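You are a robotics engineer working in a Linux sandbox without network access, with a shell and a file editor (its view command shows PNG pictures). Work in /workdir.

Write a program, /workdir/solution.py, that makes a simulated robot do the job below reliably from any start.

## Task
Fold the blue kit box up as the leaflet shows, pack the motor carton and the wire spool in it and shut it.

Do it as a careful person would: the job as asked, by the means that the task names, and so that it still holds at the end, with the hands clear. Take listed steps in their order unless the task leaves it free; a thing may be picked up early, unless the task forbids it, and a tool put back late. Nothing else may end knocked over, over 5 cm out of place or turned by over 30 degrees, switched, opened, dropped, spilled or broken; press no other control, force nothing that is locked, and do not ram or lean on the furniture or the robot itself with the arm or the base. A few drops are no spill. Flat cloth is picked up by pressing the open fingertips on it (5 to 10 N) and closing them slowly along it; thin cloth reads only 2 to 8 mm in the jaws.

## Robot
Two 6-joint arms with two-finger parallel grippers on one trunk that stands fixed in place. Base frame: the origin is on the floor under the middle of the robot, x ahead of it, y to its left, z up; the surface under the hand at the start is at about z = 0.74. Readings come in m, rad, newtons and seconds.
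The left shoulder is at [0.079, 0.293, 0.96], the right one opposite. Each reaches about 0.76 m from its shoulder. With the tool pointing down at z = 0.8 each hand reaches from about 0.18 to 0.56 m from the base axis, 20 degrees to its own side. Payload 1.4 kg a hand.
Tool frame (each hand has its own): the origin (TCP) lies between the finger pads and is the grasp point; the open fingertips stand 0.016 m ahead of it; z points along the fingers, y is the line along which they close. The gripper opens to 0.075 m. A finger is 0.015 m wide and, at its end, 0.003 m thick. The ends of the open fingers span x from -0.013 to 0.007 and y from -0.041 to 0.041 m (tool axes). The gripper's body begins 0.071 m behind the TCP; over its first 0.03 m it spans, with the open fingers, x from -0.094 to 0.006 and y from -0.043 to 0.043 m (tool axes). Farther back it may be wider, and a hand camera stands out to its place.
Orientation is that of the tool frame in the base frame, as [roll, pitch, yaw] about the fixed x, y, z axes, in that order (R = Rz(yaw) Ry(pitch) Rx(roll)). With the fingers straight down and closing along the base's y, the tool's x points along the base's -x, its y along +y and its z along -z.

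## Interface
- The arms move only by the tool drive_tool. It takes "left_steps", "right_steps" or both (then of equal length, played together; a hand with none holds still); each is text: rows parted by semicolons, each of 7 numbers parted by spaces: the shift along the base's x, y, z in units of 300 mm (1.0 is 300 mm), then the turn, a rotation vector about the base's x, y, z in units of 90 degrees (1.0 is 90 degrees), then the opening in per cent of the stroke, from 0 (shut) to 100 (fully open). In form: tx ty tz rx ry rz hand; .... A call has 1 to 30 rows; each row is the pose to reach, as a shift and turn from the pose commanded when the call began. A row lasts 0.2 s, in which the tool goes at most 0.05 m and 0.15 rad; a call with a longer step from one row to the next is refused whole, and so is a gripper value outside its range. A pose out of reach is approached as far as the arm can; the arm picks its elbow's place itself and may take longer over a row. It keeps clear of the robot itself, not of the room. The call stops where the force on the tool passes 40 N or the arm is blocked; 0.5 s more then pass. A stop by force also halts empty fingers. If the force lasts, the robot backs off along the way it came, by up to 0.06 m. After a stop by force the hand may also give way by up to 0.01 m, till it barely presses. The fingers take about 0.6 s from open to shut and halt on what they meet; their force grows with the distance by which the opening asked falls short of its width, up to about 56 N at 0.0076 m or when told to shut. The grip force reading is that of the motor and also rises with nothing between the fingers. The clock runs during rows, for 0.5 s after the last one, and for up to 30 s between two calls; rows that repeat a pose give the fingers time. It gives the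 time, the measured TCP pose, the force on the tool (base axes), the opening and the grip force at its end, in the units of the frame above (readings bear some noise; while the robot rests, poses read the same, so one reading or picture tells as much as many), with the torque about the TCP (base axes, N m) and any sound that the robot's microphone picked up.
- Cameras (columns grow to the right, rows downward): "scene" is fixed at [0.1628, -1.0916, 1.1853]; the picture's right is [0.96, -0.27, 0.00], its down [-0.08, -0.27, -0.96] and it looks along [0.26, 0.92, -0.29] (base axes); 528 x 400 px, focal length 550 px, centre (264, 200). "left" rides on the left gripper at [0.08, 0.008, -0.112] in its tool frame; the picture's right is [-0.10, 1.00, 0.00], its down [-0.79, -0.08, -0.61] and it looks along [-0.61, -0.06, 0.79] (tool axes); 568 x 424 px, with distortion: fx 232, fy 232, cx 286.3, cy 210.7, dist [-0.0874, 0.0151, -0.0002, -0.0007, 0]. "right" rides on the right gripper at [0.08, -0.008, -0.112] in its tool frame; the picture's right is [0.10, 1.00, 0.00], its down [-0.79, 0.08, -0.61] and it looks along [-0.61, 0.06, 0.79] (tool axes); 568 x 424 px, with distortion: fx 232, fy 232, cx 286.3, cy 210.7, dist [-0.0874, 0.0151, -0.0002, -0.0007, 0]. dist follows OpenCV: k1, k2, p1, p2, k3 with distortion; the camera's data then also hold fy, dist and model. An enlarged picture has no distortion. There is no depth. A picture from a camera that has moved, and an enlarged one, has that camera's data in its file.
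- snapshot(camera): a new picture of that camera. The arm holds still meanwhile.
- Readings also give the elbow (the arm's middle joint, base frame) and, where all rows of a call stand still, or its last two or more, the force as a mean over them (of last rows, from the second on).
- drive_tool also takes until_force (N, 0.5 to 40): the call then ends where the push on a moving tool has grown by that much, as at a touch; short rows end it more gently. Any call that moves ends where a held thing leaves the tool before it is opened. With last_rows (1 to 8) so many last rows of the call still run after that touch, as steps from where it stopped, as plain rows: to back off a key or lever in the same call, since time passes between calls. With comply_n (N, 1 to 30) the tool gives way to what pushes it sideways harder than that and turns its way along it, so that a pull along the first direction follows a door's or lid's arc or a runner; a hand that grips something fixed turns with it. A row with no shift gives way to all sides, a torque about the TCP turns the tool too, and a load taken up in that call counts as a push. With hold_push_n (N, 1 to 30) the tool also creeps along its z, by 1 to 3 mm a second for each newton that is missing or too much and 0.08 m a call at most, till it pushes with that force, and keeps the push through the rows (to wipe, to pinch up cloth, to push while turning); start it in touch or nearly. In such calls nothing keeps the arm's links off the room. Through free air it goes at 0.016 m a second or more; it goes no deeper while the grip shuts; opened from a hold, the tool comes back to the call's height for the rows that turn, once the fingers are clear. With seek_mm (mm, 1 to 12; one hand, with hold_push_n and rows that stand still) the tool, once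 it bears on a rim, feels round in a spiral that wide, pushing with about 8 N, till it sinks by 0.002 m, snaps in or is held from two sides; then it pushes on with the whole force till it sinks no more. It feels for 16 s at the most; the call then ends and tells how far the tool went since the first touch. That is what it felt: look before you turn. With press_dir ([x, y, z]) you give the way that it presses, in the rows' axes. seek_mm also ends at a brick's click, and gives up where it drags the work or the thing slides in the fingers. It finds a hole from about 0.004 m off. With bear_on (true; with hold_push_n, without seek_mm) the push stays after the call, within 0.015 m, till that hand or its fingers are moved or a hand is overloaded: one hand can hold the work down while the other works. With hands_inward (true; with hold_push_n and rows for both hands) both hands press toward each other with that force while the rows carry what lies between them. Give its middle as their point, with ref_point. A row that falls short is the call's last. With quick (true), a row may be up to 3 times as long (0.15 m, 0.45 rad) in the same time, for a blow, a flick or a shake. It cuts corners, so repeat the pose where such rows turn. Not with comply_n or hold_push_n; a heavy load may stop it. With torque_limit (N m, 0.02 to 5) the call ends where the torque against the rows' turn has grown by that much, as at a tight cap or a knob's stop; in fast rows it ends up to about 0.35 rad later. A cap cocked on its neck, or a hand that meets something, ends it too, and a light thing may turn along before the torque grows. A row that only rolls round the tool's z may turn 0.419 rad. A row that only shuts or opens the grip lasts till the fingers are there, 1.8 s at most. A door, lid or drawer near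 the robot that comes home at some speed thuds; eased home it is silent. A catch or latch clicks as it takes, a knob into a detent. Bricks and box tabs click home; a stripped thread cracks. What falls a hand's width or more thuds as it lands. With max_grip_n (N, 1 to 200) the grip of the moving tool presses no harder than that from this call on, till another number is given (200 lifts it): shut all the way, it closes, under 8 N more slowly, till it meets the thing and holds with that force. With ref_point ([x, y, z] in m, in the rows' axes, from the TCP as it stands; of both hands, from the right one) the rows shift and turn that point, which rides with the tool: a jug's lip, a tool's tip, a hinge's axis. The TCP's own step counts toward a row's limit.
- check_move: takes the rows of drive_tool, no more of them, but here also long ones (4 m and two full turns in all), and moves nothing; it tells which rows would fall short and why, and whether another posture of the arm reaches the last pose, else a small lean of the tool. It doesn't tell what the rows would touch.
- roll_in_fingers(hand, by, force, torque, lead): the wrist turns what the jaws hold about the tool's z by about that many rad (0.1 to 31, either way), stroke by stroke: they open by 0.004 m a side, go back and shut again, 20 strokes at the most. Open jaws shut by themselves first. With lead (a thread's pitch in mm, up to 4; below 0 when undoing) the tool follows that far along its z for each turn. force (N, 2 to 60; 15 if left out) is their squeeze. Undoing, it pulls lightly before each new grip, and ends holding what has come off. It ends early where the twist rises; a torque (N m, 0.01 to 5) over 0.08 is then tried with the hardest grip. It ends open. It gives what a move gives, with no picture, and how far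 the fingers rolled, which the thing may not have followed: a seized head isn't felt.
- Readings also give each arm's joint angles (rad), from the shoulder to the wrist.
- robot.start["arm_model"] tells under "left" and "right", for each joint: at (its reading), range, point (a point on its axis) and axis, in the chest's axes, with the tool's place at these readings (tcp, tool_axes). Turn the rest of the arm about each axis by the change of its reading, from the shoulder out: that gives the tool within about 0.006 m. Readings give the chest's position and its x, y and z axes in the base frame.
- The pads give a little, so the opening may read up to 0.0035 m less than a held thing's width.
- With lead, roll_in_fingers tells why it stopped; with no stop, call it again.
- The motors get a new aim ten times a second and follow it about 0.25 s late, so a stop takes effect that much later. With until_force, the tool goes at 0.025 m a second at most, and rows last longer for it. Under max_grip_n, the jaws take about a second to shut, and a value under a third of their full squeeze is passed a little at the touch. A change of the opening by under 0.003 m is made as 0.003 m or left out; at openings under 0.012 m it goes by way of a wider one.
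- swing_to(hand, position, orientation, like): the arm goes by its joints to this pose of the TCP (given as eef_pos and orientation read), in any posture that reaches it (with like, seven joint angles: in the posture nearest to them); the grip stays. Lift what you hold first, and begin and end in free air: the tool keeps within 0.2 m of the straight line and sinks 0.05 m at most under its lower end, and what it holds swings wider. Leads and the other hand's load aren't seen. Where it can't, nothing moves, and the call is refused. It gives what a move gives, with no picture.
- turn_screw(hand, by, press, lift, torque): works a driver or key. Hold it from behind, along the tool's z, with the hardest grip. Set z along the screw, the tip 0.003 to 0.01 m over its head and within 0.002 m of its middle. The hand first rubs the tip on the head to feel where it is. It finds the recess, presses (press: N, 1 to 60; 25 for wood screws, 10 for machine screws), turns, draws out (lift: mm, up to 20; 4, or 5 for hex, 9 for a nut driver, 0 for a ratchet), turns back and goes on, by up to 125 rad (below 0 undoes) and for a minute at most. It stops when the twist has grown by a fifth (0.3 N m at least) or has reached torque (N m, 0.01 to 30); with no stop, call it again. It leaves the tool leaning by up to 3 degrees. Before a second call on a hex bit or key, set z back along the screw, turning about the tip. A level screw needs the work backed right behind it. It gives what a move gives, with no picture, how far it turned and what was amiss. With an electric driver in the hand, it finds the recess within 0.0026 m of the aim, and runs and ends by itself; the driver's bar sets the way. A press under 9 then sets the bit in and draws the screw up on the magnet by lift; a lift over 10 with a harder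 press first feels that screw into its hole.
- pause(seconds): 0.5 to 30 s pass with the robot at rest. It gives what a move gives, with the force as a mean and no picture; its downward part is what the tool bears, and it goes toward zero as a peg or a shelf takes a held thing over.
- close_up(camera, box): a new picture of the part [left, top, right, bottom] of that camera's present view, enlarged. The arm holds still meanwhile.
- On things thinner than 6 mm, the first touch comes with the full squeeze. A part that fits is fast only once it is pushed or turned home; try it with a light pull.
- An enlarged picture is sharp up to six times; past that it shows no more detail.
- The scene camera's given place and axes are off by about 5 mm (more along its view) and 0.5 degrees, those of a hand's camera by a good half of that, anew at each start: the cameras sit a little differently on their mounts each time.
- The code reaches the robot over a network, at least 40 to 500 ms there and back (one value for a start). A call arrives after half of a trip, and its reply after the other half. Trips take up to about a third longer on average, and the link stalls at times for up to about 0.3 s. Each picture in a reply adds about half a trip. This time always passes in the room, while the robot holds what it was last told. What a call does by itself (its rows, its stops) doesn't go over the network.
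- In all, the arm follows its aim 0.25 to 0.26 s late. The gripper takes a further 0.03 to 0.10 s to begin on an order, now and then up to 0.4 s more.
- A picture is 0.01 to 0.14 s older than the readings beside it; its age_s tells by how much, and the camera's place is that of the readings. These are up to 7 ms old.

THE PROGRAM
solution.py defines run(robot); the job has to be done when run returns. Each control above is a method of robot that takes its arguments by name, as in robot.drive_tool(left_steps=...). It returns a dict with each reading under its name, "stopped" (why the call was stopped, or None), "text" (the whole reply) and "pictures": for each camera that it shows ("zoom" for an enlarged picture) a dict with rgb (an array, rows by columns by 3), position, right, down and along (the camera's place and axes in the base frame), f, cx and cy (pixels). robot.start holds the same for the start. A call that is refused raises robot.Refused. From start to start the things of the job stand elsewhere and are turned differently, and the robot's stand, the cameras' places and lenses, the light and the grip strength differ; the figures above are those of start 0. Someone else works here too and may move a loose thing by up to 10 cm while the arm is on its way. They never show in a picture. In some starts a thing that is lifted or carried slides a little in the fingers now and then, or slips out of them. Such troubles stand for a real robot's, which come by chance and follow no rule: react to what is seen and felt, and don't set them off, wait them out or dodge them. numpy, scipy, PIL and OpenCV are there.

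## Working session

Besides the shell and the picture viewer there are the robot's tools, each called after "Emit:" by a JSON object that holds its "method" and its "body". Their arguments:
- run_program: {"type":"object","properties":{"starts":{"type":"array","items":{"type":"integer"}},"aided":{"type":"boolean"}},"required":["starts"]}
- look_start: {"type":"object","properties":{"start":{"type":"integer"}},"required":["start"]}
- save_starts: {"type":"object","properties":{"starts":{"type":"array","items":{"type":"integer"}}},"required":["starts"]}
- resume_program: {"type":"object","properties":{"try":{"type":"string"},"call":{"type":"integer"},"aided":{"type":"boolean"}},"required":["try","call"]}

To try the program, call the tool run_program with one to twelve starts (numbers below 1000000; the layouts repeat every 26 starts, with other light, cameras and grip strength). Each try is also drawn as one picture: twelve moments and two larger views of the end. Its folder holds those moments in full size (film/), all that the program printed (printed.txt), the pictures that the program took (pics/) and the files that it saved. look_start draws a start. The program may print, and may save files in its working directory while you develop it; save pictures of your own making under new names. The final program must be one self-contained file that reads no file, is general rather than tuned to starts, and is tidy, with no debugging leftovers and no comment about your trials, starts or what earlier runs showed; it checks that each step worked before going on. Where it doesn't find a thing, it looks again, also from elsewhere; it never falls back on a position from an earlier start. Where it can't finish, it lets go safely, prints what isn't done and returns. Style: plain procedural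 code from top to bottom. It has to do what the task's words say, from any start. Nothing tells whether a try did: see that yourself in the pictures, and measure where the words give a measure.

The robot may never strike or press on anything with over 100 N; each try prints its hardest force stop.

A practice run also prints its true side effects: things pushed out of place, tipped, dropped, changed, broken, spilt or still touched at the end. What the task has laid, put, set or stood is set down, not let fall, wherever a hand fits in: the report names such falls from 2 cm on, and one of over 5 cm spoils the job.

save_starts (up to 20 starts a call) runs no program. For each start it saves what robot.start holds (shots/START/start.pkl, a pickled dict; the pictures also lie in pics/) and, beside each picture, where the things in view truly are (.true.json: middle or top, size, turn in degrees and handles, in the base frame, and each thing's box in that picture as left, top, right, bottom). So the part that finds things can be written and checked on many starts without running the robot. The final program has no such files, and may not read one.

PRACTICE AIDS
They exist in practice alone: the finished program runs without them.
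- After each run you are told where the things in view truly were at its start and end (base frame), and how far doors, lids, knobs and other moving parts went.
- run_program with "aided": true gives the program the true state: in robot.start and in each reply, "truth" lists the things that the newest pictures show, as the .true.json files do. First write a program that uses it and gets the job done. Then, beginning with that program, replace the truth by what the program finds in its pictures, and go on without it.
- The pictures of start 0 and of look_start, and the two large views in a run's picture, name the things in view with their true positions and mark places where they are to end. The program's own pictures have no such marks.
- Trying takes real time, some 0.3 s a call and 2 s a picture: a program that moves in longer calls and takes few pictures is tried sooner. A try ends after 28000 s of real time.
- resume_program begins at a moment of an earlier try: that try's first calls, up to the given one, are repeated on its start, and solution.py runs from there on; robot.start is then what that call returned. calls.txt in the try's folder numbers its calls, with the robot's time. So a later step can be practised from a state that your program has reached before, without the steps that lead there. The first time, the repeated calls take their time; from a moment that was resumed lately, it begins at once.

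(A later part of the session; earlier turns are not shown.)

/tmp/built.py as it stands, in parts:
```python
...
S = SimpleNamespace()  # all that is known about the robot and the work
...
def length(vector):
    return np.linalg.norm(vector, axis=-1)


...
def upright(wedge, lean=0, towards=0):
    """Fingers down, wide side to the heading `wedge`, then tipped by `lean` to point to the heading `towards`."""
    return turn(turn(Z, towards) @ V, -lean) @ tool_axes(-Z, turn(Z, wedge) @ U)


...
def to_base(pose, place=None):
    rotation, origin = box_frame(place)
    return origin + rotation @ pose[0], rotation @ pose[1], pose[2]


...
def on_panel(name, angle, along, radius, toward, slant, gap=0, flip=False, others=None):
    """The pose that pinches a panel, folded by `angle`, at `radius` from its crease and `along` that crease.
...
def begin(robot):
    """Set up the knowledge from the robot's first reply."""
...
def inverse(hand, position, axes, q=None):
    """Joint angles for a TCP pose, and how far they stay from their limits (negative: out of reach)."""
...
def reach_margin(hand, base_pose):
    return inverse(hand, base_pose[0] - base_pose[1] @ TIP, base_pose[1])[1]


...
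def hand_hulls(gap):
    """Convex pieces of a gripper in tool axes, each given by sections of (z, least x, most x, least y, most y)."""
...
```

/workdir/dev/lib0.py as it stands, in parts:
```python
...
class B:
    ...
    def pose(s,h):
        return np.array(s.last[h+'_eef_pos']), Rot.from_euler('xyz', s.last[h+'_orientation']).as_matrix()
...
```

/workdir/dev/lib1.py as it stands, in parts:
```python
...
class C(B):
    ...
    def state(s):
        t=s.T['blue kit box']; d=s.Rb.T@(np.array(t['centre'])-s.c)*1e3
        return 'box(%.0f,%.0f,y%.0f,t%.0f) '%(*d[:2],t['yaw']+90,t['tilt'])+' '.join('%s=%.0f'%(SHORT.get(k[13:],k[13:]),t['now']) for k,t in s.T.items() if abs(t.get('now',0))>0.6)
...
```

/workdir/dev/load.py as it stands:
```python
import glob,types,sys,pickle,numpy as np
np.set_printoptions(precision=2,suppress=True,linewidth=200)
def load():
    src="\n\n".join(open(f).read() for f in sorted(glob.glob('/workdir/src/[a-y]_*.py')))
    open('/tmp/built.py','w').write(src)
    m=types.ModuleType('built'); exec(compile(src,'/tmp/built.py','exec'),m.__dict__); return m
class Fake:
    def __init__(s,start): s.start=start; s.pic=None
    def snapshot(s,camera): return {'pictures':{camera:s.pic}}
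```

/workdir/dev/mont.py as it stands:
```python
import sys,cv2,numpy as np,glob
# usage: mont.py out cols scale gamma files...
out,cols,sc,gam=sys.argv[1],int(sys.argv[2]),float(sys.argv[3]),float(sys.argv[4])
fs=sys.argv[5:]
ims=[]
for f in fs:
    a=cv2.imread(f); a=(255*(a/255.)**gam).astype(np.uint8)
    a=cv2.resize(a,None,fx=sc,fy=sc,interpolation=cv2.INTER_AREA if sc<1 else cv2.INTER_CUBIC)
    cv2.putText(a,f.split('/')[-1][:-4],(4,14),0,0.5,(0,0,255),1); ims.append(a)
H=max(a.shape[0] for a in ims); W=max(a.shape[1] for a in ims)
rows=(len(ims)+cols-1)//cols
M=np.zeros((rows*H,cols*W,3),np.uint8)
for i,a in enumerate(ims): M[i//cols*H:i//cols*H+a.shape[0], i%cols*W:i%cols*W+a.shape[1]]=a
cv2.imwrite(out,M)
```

View /tmp/m.png

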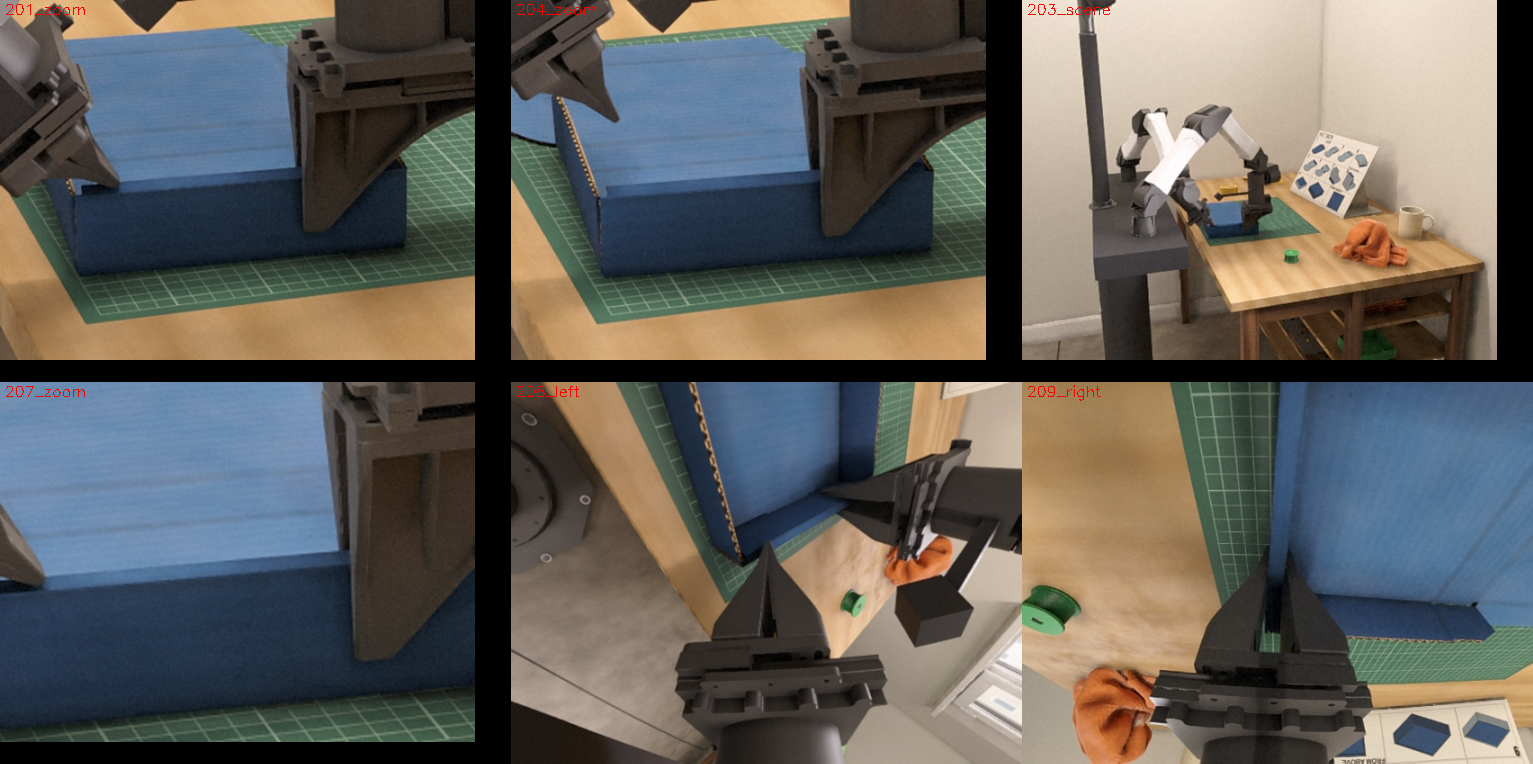

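```bash
cd /workdir; f() { sed -E 's/ (fear.|top|inner|front|side.|bear.)=-?[0-9]+\b//g; s/ cmd / /; s/ is / > /' $1 | cut -c1-150; }; f runs/052_start14/log.txt | grep -v '==>  '; echo; f runs/055_start14/log.txt | grep -v '==>'; echo; f runs/056_start14/log.txt | grep -v '==>' | head -16; echo;  f runs/057_start14/log.txt | grep -v '==>'; cat dev/e44.py
```

```text
  l 267 10 63 > 262.4 14.5 58.7 F 1 -3 -2 g0 box(0,0,y108,t0) flap=1 lid=2 back=27 wingR=1 
  l 223 10 138 > 218.2 15.2 130.5 F -0 -1 -1 g0 box(0,0,y108,t0) flap=1 lid=5 back=43 wingR=1 
  l 150 10 182 > 144.0 14.9 175.1 F 4 4 -2 g0 box(0,0,y108,t0) flap=1 lid=9 back=63 wingR=1 
  l 98 10 170 > 93.0 13.8 166.7 F 2 2 0 g0 box(0,0,y108,t0) flap=1 lid=12 back=76 wingR=1 
  l 79 10 142 > 74.4 12.3 139.7 F 5 3 -0 g0 box(0,0,y108,t0) flap=1 lid=11 back=85 wingR=1 
  l 67 10 121 > 63.3 11.6 120.0 F 1 -1 1 g0 box(0,0,y108,t0) flap=1 lid=11 back=91 wingR=1 
  l 53 10 109 > 56.6 15.1 101.8 F 3 1 1 g0 box(0,0,y108,t0) flap=1 lid=20 back=91 wingR=1 
  l 213 10 223 > 206.6 13.5 215.7 F -2 -3 1 g0 box(0,0,y108,t0) flap=1 lid=7 back=43 
==> back 489.8 box(0,0,y108,t0) flap=1 lid=7 back=43
  l 173 106 118 > 168.3 106.5 114.3 F -0 0 1 g40 box(0,0,y108,t0) flap=1 lid=7 back=43 
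  l 173 106 118 > 167.2 106.6 114.1 F 0 -1 0 g2 box(0,0,y108,t0) flap=1 lid=7 back=44 wingL=15 
  l 168 62 122 > 163.5 62.0 117.3 F 2 1 2 g2 box(0,0,y109,t0) flap=-18 lid=6 back=43 wingL=143 
==> wing over 510.8 box(0,0,y109,t0) flap=-18 lid=6 back=43 wingL=143
  l 159 85 130 > 153.7 85.3 124.4 F 2 1 2 g2 box(0,0,y108,t0) flap=-7 lid=8 back=42 wingL=86 
  l 159 85 130 > 153.5 85.5 123.6 F -0 -1 1 g24 box(0,0,y108,t0) flap=-7 lid=7 back=42 wingL=83 
  l 218 85 200 > 211.3 88.6 192.7 F 0 3 -1 g24 box(0,0,y108,t0) flap=-7 lid=7 back=42 wingL=83 
==> wing 518.5 box(0,0,y108,t0) flap=-7 lid=7 back=42 wingL=83
  l 180 -107 111 > 173.9 -106.5 110.8 F -0 -1 1 g39 box(0,0,y108,t0) flap=-7 lid=7 back=42 wingL=83 
  l 180 -107 111 > 176.1 -104.6 108.2 F 2 1 -0 g2 box(-0,-1,y108,t0) flap=-7 lid=4 back=44 wingL=83 
  l 171 -62 119 > 168.2 -63.2 114.8 F -1 -2 1 g2 box(-0,-1,y108,t0) flap=-18 lid=9 back=38 wingL=83 wingR=143 
==> wing over 537.0 box(-0,-1,y108,t0) flap=-18 lid=9 back=38 wingL=83 wingR=144
  l 163 -85 127 > 159.2 -84.7 123.7 F 1 0 0 g2 box(-0,-1,y108,t0) flap=-7 lid=6 back=42 wingL=83 wingR=86 
  l 163 -85 127 > 157.9 -83.7 122.8 F 1 1 -0 g24 box(-0,-1,y108,t0) flap=-7 lid=6 back=42 wingL=83 wingR=83 
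  l 223 -85 196 > 216.2 -83.5 188.0 F -1 -0 -1 g24 box(-0,-1,y108,t0) flap=-7 lid=6 back=42 wingL=83 wingR=83 
==> wing 544.5 box(-0,-1,y108,t0) flap=-7 lid=6 back=42 wingL=83 wingR=83

  l 265 25 34 > 265.6 27.8 33.2 F 0 -0 1 g40 box(0,0,y108,t0) flap=64 lid=4 wingR=83 wingL=83 back=5 
  l 265 25 34 > 265.4 27.3 32.8 F 1 -1 2 g2 box(3,0,y108,t0) flap=71 lid=4 wingR=83 wingL=83 back=5 
  l 251 25 7 > 255.9 24.6 10.0 F 3 1 2 g2 box(-2,-6,y109,t0) flap=138 lid=1 wingR=83 wingL=83 
  l 207 25 140 > 211.3 24.5 136.9 F 1 0 -1 g2 box(1,-4,y109,t0) flap=74 lid=8 wingR=83 wingL=83 back=36 
  l 246 25 87 > 246.1 27.2 82.7 F -2 -0 0 g2 box(0,-2,y109,t0) flap=77 lid=6 wingR=83 wingL=83 back=19 
  l 246 25 87 > 248.2 26.9 83.0 F -0 -1 -0 g24 box(0,-2,y109,t0) flap=77 lid=6 wingR=83 wingL=83 back=14 
  l 238 25 144 > 242.7 27.3 139.6 F 2 0 -2 g24 box(0,-2,y109,t0) flap=77 lid=6 wingR=83 wingL=83 back=14 
  r -85 10 6 > -88.1 7.9 7.0 F -0 -1 0 g0 box(0,-2,y109,t0) flap=77 lid=6 wingR=83 wingL=83 back=14 
  l 336 10 138 > 337.5 12.6 135.8 F -2 0 0 g0 box(0,-2,y109,t0) flap=77 lid=6 wingR=83 wingL=83 back=14 
  l 247 10 21 > 250.4 13.0 21.6 F -1 2 2 g0 box(0,-2,y109,t0) flap=77 lid=6 wingR=83 wingL=83 back=14 
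  l 229 10 81 > 233.3 13.5 78.8 F 1 -0 -1 g0 box(0,-2,y109,t0) flap=77 lid=6 wingR=83 wingL=83 back=25 
  l 192 10 129 > 199.6 11.7 122.4 F 2 2 -1 g0 box(-5,-3,y108,t0) flap=77 lid=9 wingR=83 wingL=83 back=39 
  l 141 10 159 > 146.9 10.0 157.0 F 2 3 -2 g0 box(-10,-4,y108,t0) flap=77 lid=11 wingR=83 wingL=83 back=55 
  l 97 10 150 > 104.5 12.8 149.4 F 2 1 1 g0 box(-10,-4,y108,t0) flap=77 lid=14 wingR=83 wingL=83 back=67 
  l 79 10 132 > 86.7 11.8 131.6 F 4 4 -0 g0 box(-10,-4,y108,t0) flap=77 lid=14 wingR=83 wingL=83 back=72 
  l 67 10 125 > 73.0 10.0 125.7 F 1 0 0 g0 box(-10,-4,y108,t0) flap=77 lid=14 wingR=83 wingL=83 back=79 
  l 43 10 120 > 49.5 9.9 120.3 F 1 -1 0 g0 box(-10,-4,y108,t0) flap=77 lid=14 wingR=83 wingL=83 back=90 
  l 22 10 110 > 31.5 9.6 111.7 F 4 3 0 g0 box(-10,-4,y108,t0) flap=77 lid=28 wingR=83 wingL=83 back=91 
  l 3 10 96 > 11.4 9.7 96.8 F 6 4 0 g0 box(-11,-4,y108,t0) flap=77 lid=47 wingR=83 wingL=84 back=91 
  l -6 10 84 > 2.3 9.9 85.0 F 7 4 1 g0 box(-11,-4,y108,t0) flap=77 lid=58 wingR=86 wingL=86 back=91 

  r -115 10 70 > -116.5 10.3 69.1 F 2 4 1 g0 box(0,0,y108,t0) lid=58 flap=77 wingL=86 back=91 wingR=86 
  l 0 10 78 > 7.6 11.6 81.1 F 2 1 1 g0 box(-3,-2,y109,t0) lid=62 flap=77 wingL=87 back=91 wingR=86 
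  l -6 9 75 > -2.4 9.6 79.8 F 4 3 1 g0 box(-13,-4,y109,t0) lid=62 flap=77 wingL=87 back=91 wingR=86 
  l -4 9 74 > -3.5 9.1 77.2 F -2 -1 1 g0 box(-13,-4,y109,t0) lid=65 flap=77 wingL=87 back=91 wingR=86 
  l -0 10 74 > 3.4 12.3 77.7 F -0 -0 2 g0 box(-5,-0,y109,t0) lid=65 flap=79 wingL=87 back=91 wingR=86 
  r -73 10 80 > -76.1 13.3 72.4 F 0 1 0 g0 box(-5,-0,y109,t0) lid=65 flap=79 wingL=87 back=91 wingR=86 
  l -2 8 74 > 3.1 12.0 78.8 F 5 2 0 g0 box(-6,-1,y110,t0) lid=64 flap=84 wingL=87 back=91 wingR=86 
  r -67 8 82 > -73.6 11.8 73.8 F -0 2 -0 g0 box(-6,-1,y110,t0) lid=64 flap=84 wingL=87 back=91 wingR=86 
  l -4 7 74 > 3.0 9.1 80.2 F 9 6 1 g0 box(-7,-3,y110,t0) lid=62 flap=97 wingL=87 back=91 wingR=86 
  r -60 6 82 > -67.2 9.4 72.9 F -2 2 -1 g0 box(-7,-3,y110,t0) lid=62 flap=97 wingL=87 back=91 wingR=86 
  l -7 7 70 > 0.8 10.4 78.1 F 5 3 2 g0 box(-7,-3,y111,t0) lid=64 flap=102 wingL=87 back=91 wingR=86 
  r -58 7 78 > -65.6 8.9 68.5 F -3 -2 -1 g0 box(-7,-3,y111,t0) lid=64 flap=102 wingL=87 back=91 wingR=86 
  l -10 7 63 > -1.8 9.5 75.2 F 1 0 3 g0 box(-8,-5,y111,t0) lid=66 flap=102 wingL=87 back=91 wingR=86 
  r -59 8 69 > -68.1 7.8 61.9 F -1 -2 -0 g0 box(-8,-5,y111,t0) lid=66 flap=102 wingL=87 back=91 wingR=86 
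  l -12 7 54 > -4.4 9.3 68.1 F 4 1 5 g0 box(-8,-5,y111,t0) lid=72 flap=103 wingL=87 back=91 wingR=86 
  r -60 9 58 > -69.0 7.8 48.4 F -2 -5 -2 g0 box(-8,-5,y111,t0) lid=72 flap=103 wingL=87 back=91 wingR=86 

{'left': (-2, 0, -10), 'right': (0, 0, 6)} [array([ 2., 13., 67.]), array([-61.,  15.,  48.])] [array([8., 4., 5.]), array([-2.,  1., -3.])] box(-3,0,
{'left': (0, 0, -10), 'right': (0, 0, 4)} [array([-8., 12., 65.]), array([-61.,  15.,  47.])] [array([ 1., -1.,  8.]), array([-2.,  0., -3.])] box(-12
{'right': (-25, 0, 15)} [array([-78.,  17.,  78.])] [array([2., 3., 0.])] box(-12,-1,y110,t0) lid=75 flap=96 wingL=87 back=91 wingR=87 []
{'right': (-30, 0, 30)} [array([-107.,   13.,  110.])] [array([ 1.,  2., -0.])] box(-12,-1,y110,t0) lid=78 flap=96 wingL=87 back=91 wingR=87 []
{'left': (0, 0, -10)} [array([-11.,  12.,  44.])] [array([3., 1., 4.])] box(-12,-1,y110,t0) lid=91 flap=90 wingL=87 back=91 wingR=87 []
{'left': (0, 0, -10)} [array([-11.,  12.,  42.])] [array([ 1., -1.,  8.])] box(-12,-1,y110,t0) lid=92 flap=88 wingL=88 back=91 wingR=88 []
{'left': (0, 0, -10)} [array([-11.,  12.,  41.])] [array([ 1., -1., 11.])] box(-12,-1,y110,t0) lid=92 flap=88 wingL=88 back=91 wingR=88 []
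{'left': (0, 0, -10)} [array([-12.,  12.,  41.])] [array([ 3., -0., 12.])] box(-13,-0,y110,t0) lid=92 flap=88 wingL=88 back=91 wingR=88 []
{'left': (8, 0, 55)} [array([ 1., 14., 44.])] [array([-2., -0.,  0.])] box(-11,-0,y110,t0) lid=93 flap=88 wingL=88 back=90 wingR=88 []
{'left': (0, 0, 60)} [array([  6.,  15., 102.])] [array([-2., -1., -0.])] box(-11,-0,y110,t0) lid=93 flap=88 wingL=88 back=90 wingR=88 []
def run(robot):
    b=resume(robot,53); b.see((150,0,30),0.5); b.setbox()
    F=lambda f,**k: flap_pose(0,0,f,phi=35,**k)
    b.mv(left=[([250,25,110],F(55)[1],50)]); b.mv(left=[F(55,r=80,gap=40),F(55,gap=40)]); b.mv(left=[F(55)],hold=3)
    b.mv(left=[F(a,dz=-5) for a in range(63,140,8)],astep=0.135); look(b,'flap over',(150,0,30),0.4)
    b.mv(left=[F(a) for a in (125,110,95,80)]); b.mv(left=[F(80,gap=24)],hold=2); b.mv(left=[F(80,gap=24,r=80)]); look(b,'flap',(150,0,30),0.4)
    R=ry(15)@wedge(-90)
    P=lambda a,r=27,n=5: (np.array([263+r*np.cos(rad(a))+n*np.sin(rad(a)),10,1.5+r*np.sin(rad(a))-n*np.cos(rad(a))]),R,0)
    b.mv(left=[([295,10,70],R,0),([295,10,26],R,0)])
    for a in (90,115,140,160,185,205): b.mv(left=[P(a)],step=0.012)
    wait(b,3,'left'); look(b,'flap pressed',(150,0,30),0.4)
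    b.mv(left=[P(a) for a in (160,140,115,90,70)]+[([290,10,80],R,0)]); look(b,'flap',(150,0,30),0.4)
    park(b,1); p,R=b.tip('right'); b.mv(right=[(p,R,0)]); b.mv(right=[(p,R,40)],hold=2); b.mv(right=[(p+90*Z,R,40)]); park(b,-1)
    pack(b,'motor carton',1,15,35,-90); pack(b,'wire spool',-1,0,-35,-90); look(b)
```

```bash
cd /workdir; python dev/mont.py /tmp/m.png 5 0.58 0.8 $(ls runs/055_start14/pics/*zoom*.png | tail -10) $(ls runs/057_start14/pics/*zoom*.png | tail -7 | head -5)
```

```text
(no output)
```

View /tmp/m.png

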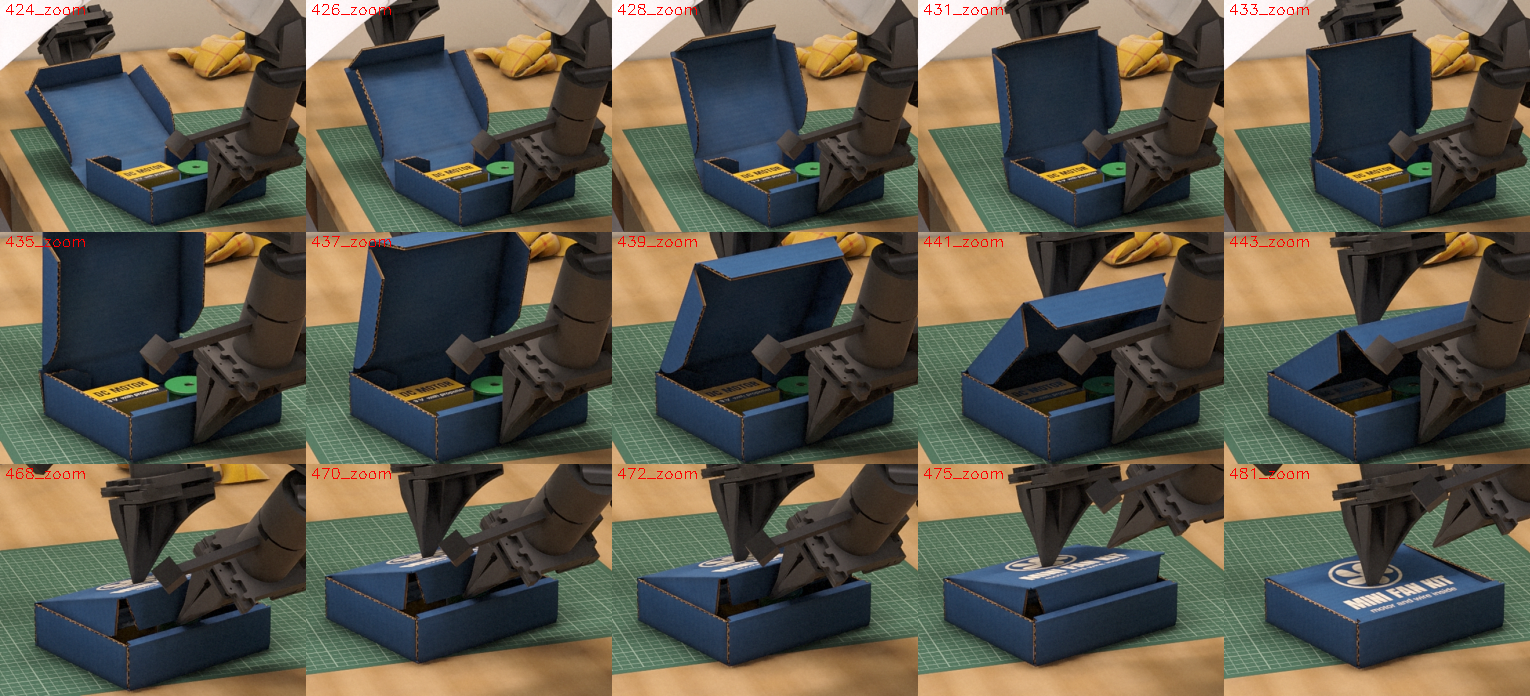

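```bash
cd /workdir/dev; cat > t7.py <<'E'
from load import *
m=load(); S=m.S; U,V,Z=np.eye(3)
st=pickle.load(open('/workdir/shots/14/start.pkl','rb')); m.begin(Fake(st))
S.state[-3:]=(380,0,0)
def low(pose):
    P=np.vstack(m.hand_hulls(2)); P=(P-m.TIP)@pose[1].T+pose[0]; P=P[P[:,2].argsort()]
    far=P[m.length(P-pose[0])>40]; return far[0]
for hand in (-1,1):
  for r in (14,24):
    for slant in (0,12,25,35):
        o=[]
        for a in (32,80,110,139,150,156):
            p=m.on_panel('right side',a,-20,r,U,slant); q,mg=m.inverse(hand,*(lambda b:(b[0]-b[1]@m.TIP,b[1]))(m.to_base(p)))
            o.append('%d: %5.2f z%3d'%(a,mg,low(p)[2]))
        print(hand,r,slant,' | '.join(o),q)
for z in (5,60,135,180):
    o=[]
    for r in (250,300,350,400,450,500,550,600):
        o.append(next((l for l in range(-20,60,2) if m.reach_margin(1,(np.array([60+r,300,740+z]),m.upright(0,l,0)))>0.1),None))
    print(z,o)
E
python t7.py
```

```text
-1 14 0 32:  0.54 z  9 | 80:  0.96 z 39 | 110:  0.45 z 36 | 139: -1.60 z 21 | 150: -1.85 z  6 | 156: -1.94 z -3 [0.85 1.5  0.53 1.39 2.22 1.22]
-1 14 12 32:  0.62 z  8 | 80:  1.00 z 45 | 110:  0.70 z 42 | 139: -0.22 z 22 | 150: -1.74 z  4 | 156: -1.55 z -5 [0.92 1.76 0.03 1.54 2.36 1.21]
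-1 14 25 32:  0.47 z  4 | 80:  0.77 z 51 | 110:  0.98 z 47 | 139:  0.25 z 18 | 150: -0.46 z  1 | 156: -1.57 z -8 [0.98 1.54 0.57 1.51 2.52 1.17]
-1 14 35 32:  0.07 z  0 | 80:  0.61 z 54 | 110:  0.87 z 49 | 139:  0.49 z 13 | 150:  0.14 z -2 | 156: -0.29 z-11 [1.03 1.46 0.85 1.54 2.64 1.12]
-1 24 0 32:  0.53 z 15 | 80:  0.93 z 49 | 110:  0.41 z 45 | 139: -1.63 z 28 | 150: -1.80 z 11 | 156: -1.88 z  0 [0.86 1.47 0.57 1.37 2.21 1.23]
-1 24 12 32:  0.61 z 13 | 80:  1.00 z 55 | 110:  0.67 z 51 | 139: -0.47 z 29 | 150: -1.28 z  9 | 156: -1.60 z -1 [0.93 1.74 0.03 1.54 2.35 1.21]
-1 24 25 32:  0.47 z  9 | 80:  0.77 z 61 | 110:  0.94 z 56 | 139:  0.20 z 24 | 150: -0.87 z  6 | 156: -1.20 z -4 [0.99 1.7  0.23 1.54 2.51 1.18]
-1 24 35 32:  0.10 z  5 | 80:  0.62 z 63 | 110:  0.87 z 58 | 139:  0.44 z 19 | 150:  0.07 z  2 | 156: -0.55 z -7 [1.04 1.51 0.72 1.54 2.63 1.14]
1 14 0 32: -1.60 z  9 | 80: -0.15 z 39 | 110:  0.95 z 36 | 139:  0.87 z 21 | 150:  0.71 z  6 | 156:  0.64 z -3 [ 0.54  1.01  1.96 -0.68  0.67  0.98]
1 14 12 32: -1.44 z  8 | 80:  0.30 z 45 | 110:  1.20 z 42 | 139:  0.99 z 22 | 150:  0.71 z  4 | 156:  0.51 z -5 [ 0.59  0.99  2.15 -1.02  0.89  1.12]
1 14 25 32: -1.25 z  4 | 80:  0.63 z 51 | 110:  1.14 z 47 | 139:  0.76 z 18 | 150:  0.42 z  1 | 156:  0.23 z -8 [ 0.66  1.    2.29 -1.3   1.17  1.22]
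1 14 35 32: -1.09 z  0 | 80:  0.84 z 54 | 110:  1.08 z 49 | 139:  0.57 z 13 | 150:  0.24 z -2 | 156:  0.07 z-11 [ 0.75  1.03  2.35 -1.47  1.41  1.26]
1 24 0 32: -1.64 z 15 | 80: -0.18 z 49 | 110:  0.93 z 45 | 139:  0.86 z 28 | 150:  0.70 z 11 | 156:  0.62 z  0 [ 0.52  0.99  1.98 -0.67  0.66  0.96]
1 24 12 32: -1.47 z 13 | 80:  0.26 z 55 | 110:  1.21 z 51 | 139:  0.96 z 29 | 150:  0.72 z  9 | 156:  0.52 z -1 [ 0.56  0.96  2.17 -1.02  0.87  1.11]
1 24 25 32: -1.28 z  9 | 80:  0.60 z 61 | 110:  1.14 z 56 | 139:  0.77 z 24 | 150:  0.42 z  6 | 156:  0.23 z -4 [ 0.64  0.98  2.32 -1.31  1.15  1.21]
1 24 35 32: -1.12 z  5 | 80:  0.81 z 63 | 110:  1.06 z 58 | 139:  0.57 z 19 | 150:  0.23 z  2 | 156:  0.05 z -7 [ 0.72  1.01  2.39 -1.48  1.39  1.26]
5 [-20, -20, -20, -18, -8, 4, 14, 26]
60 [-20, -20, -20, -14, -6, 4, 16, 26]
135 [-20, -20, -14, -6, 2, 10, 20, 30]
180 [-18, -12, -6, 0, 6, 14, 24, 34]
```

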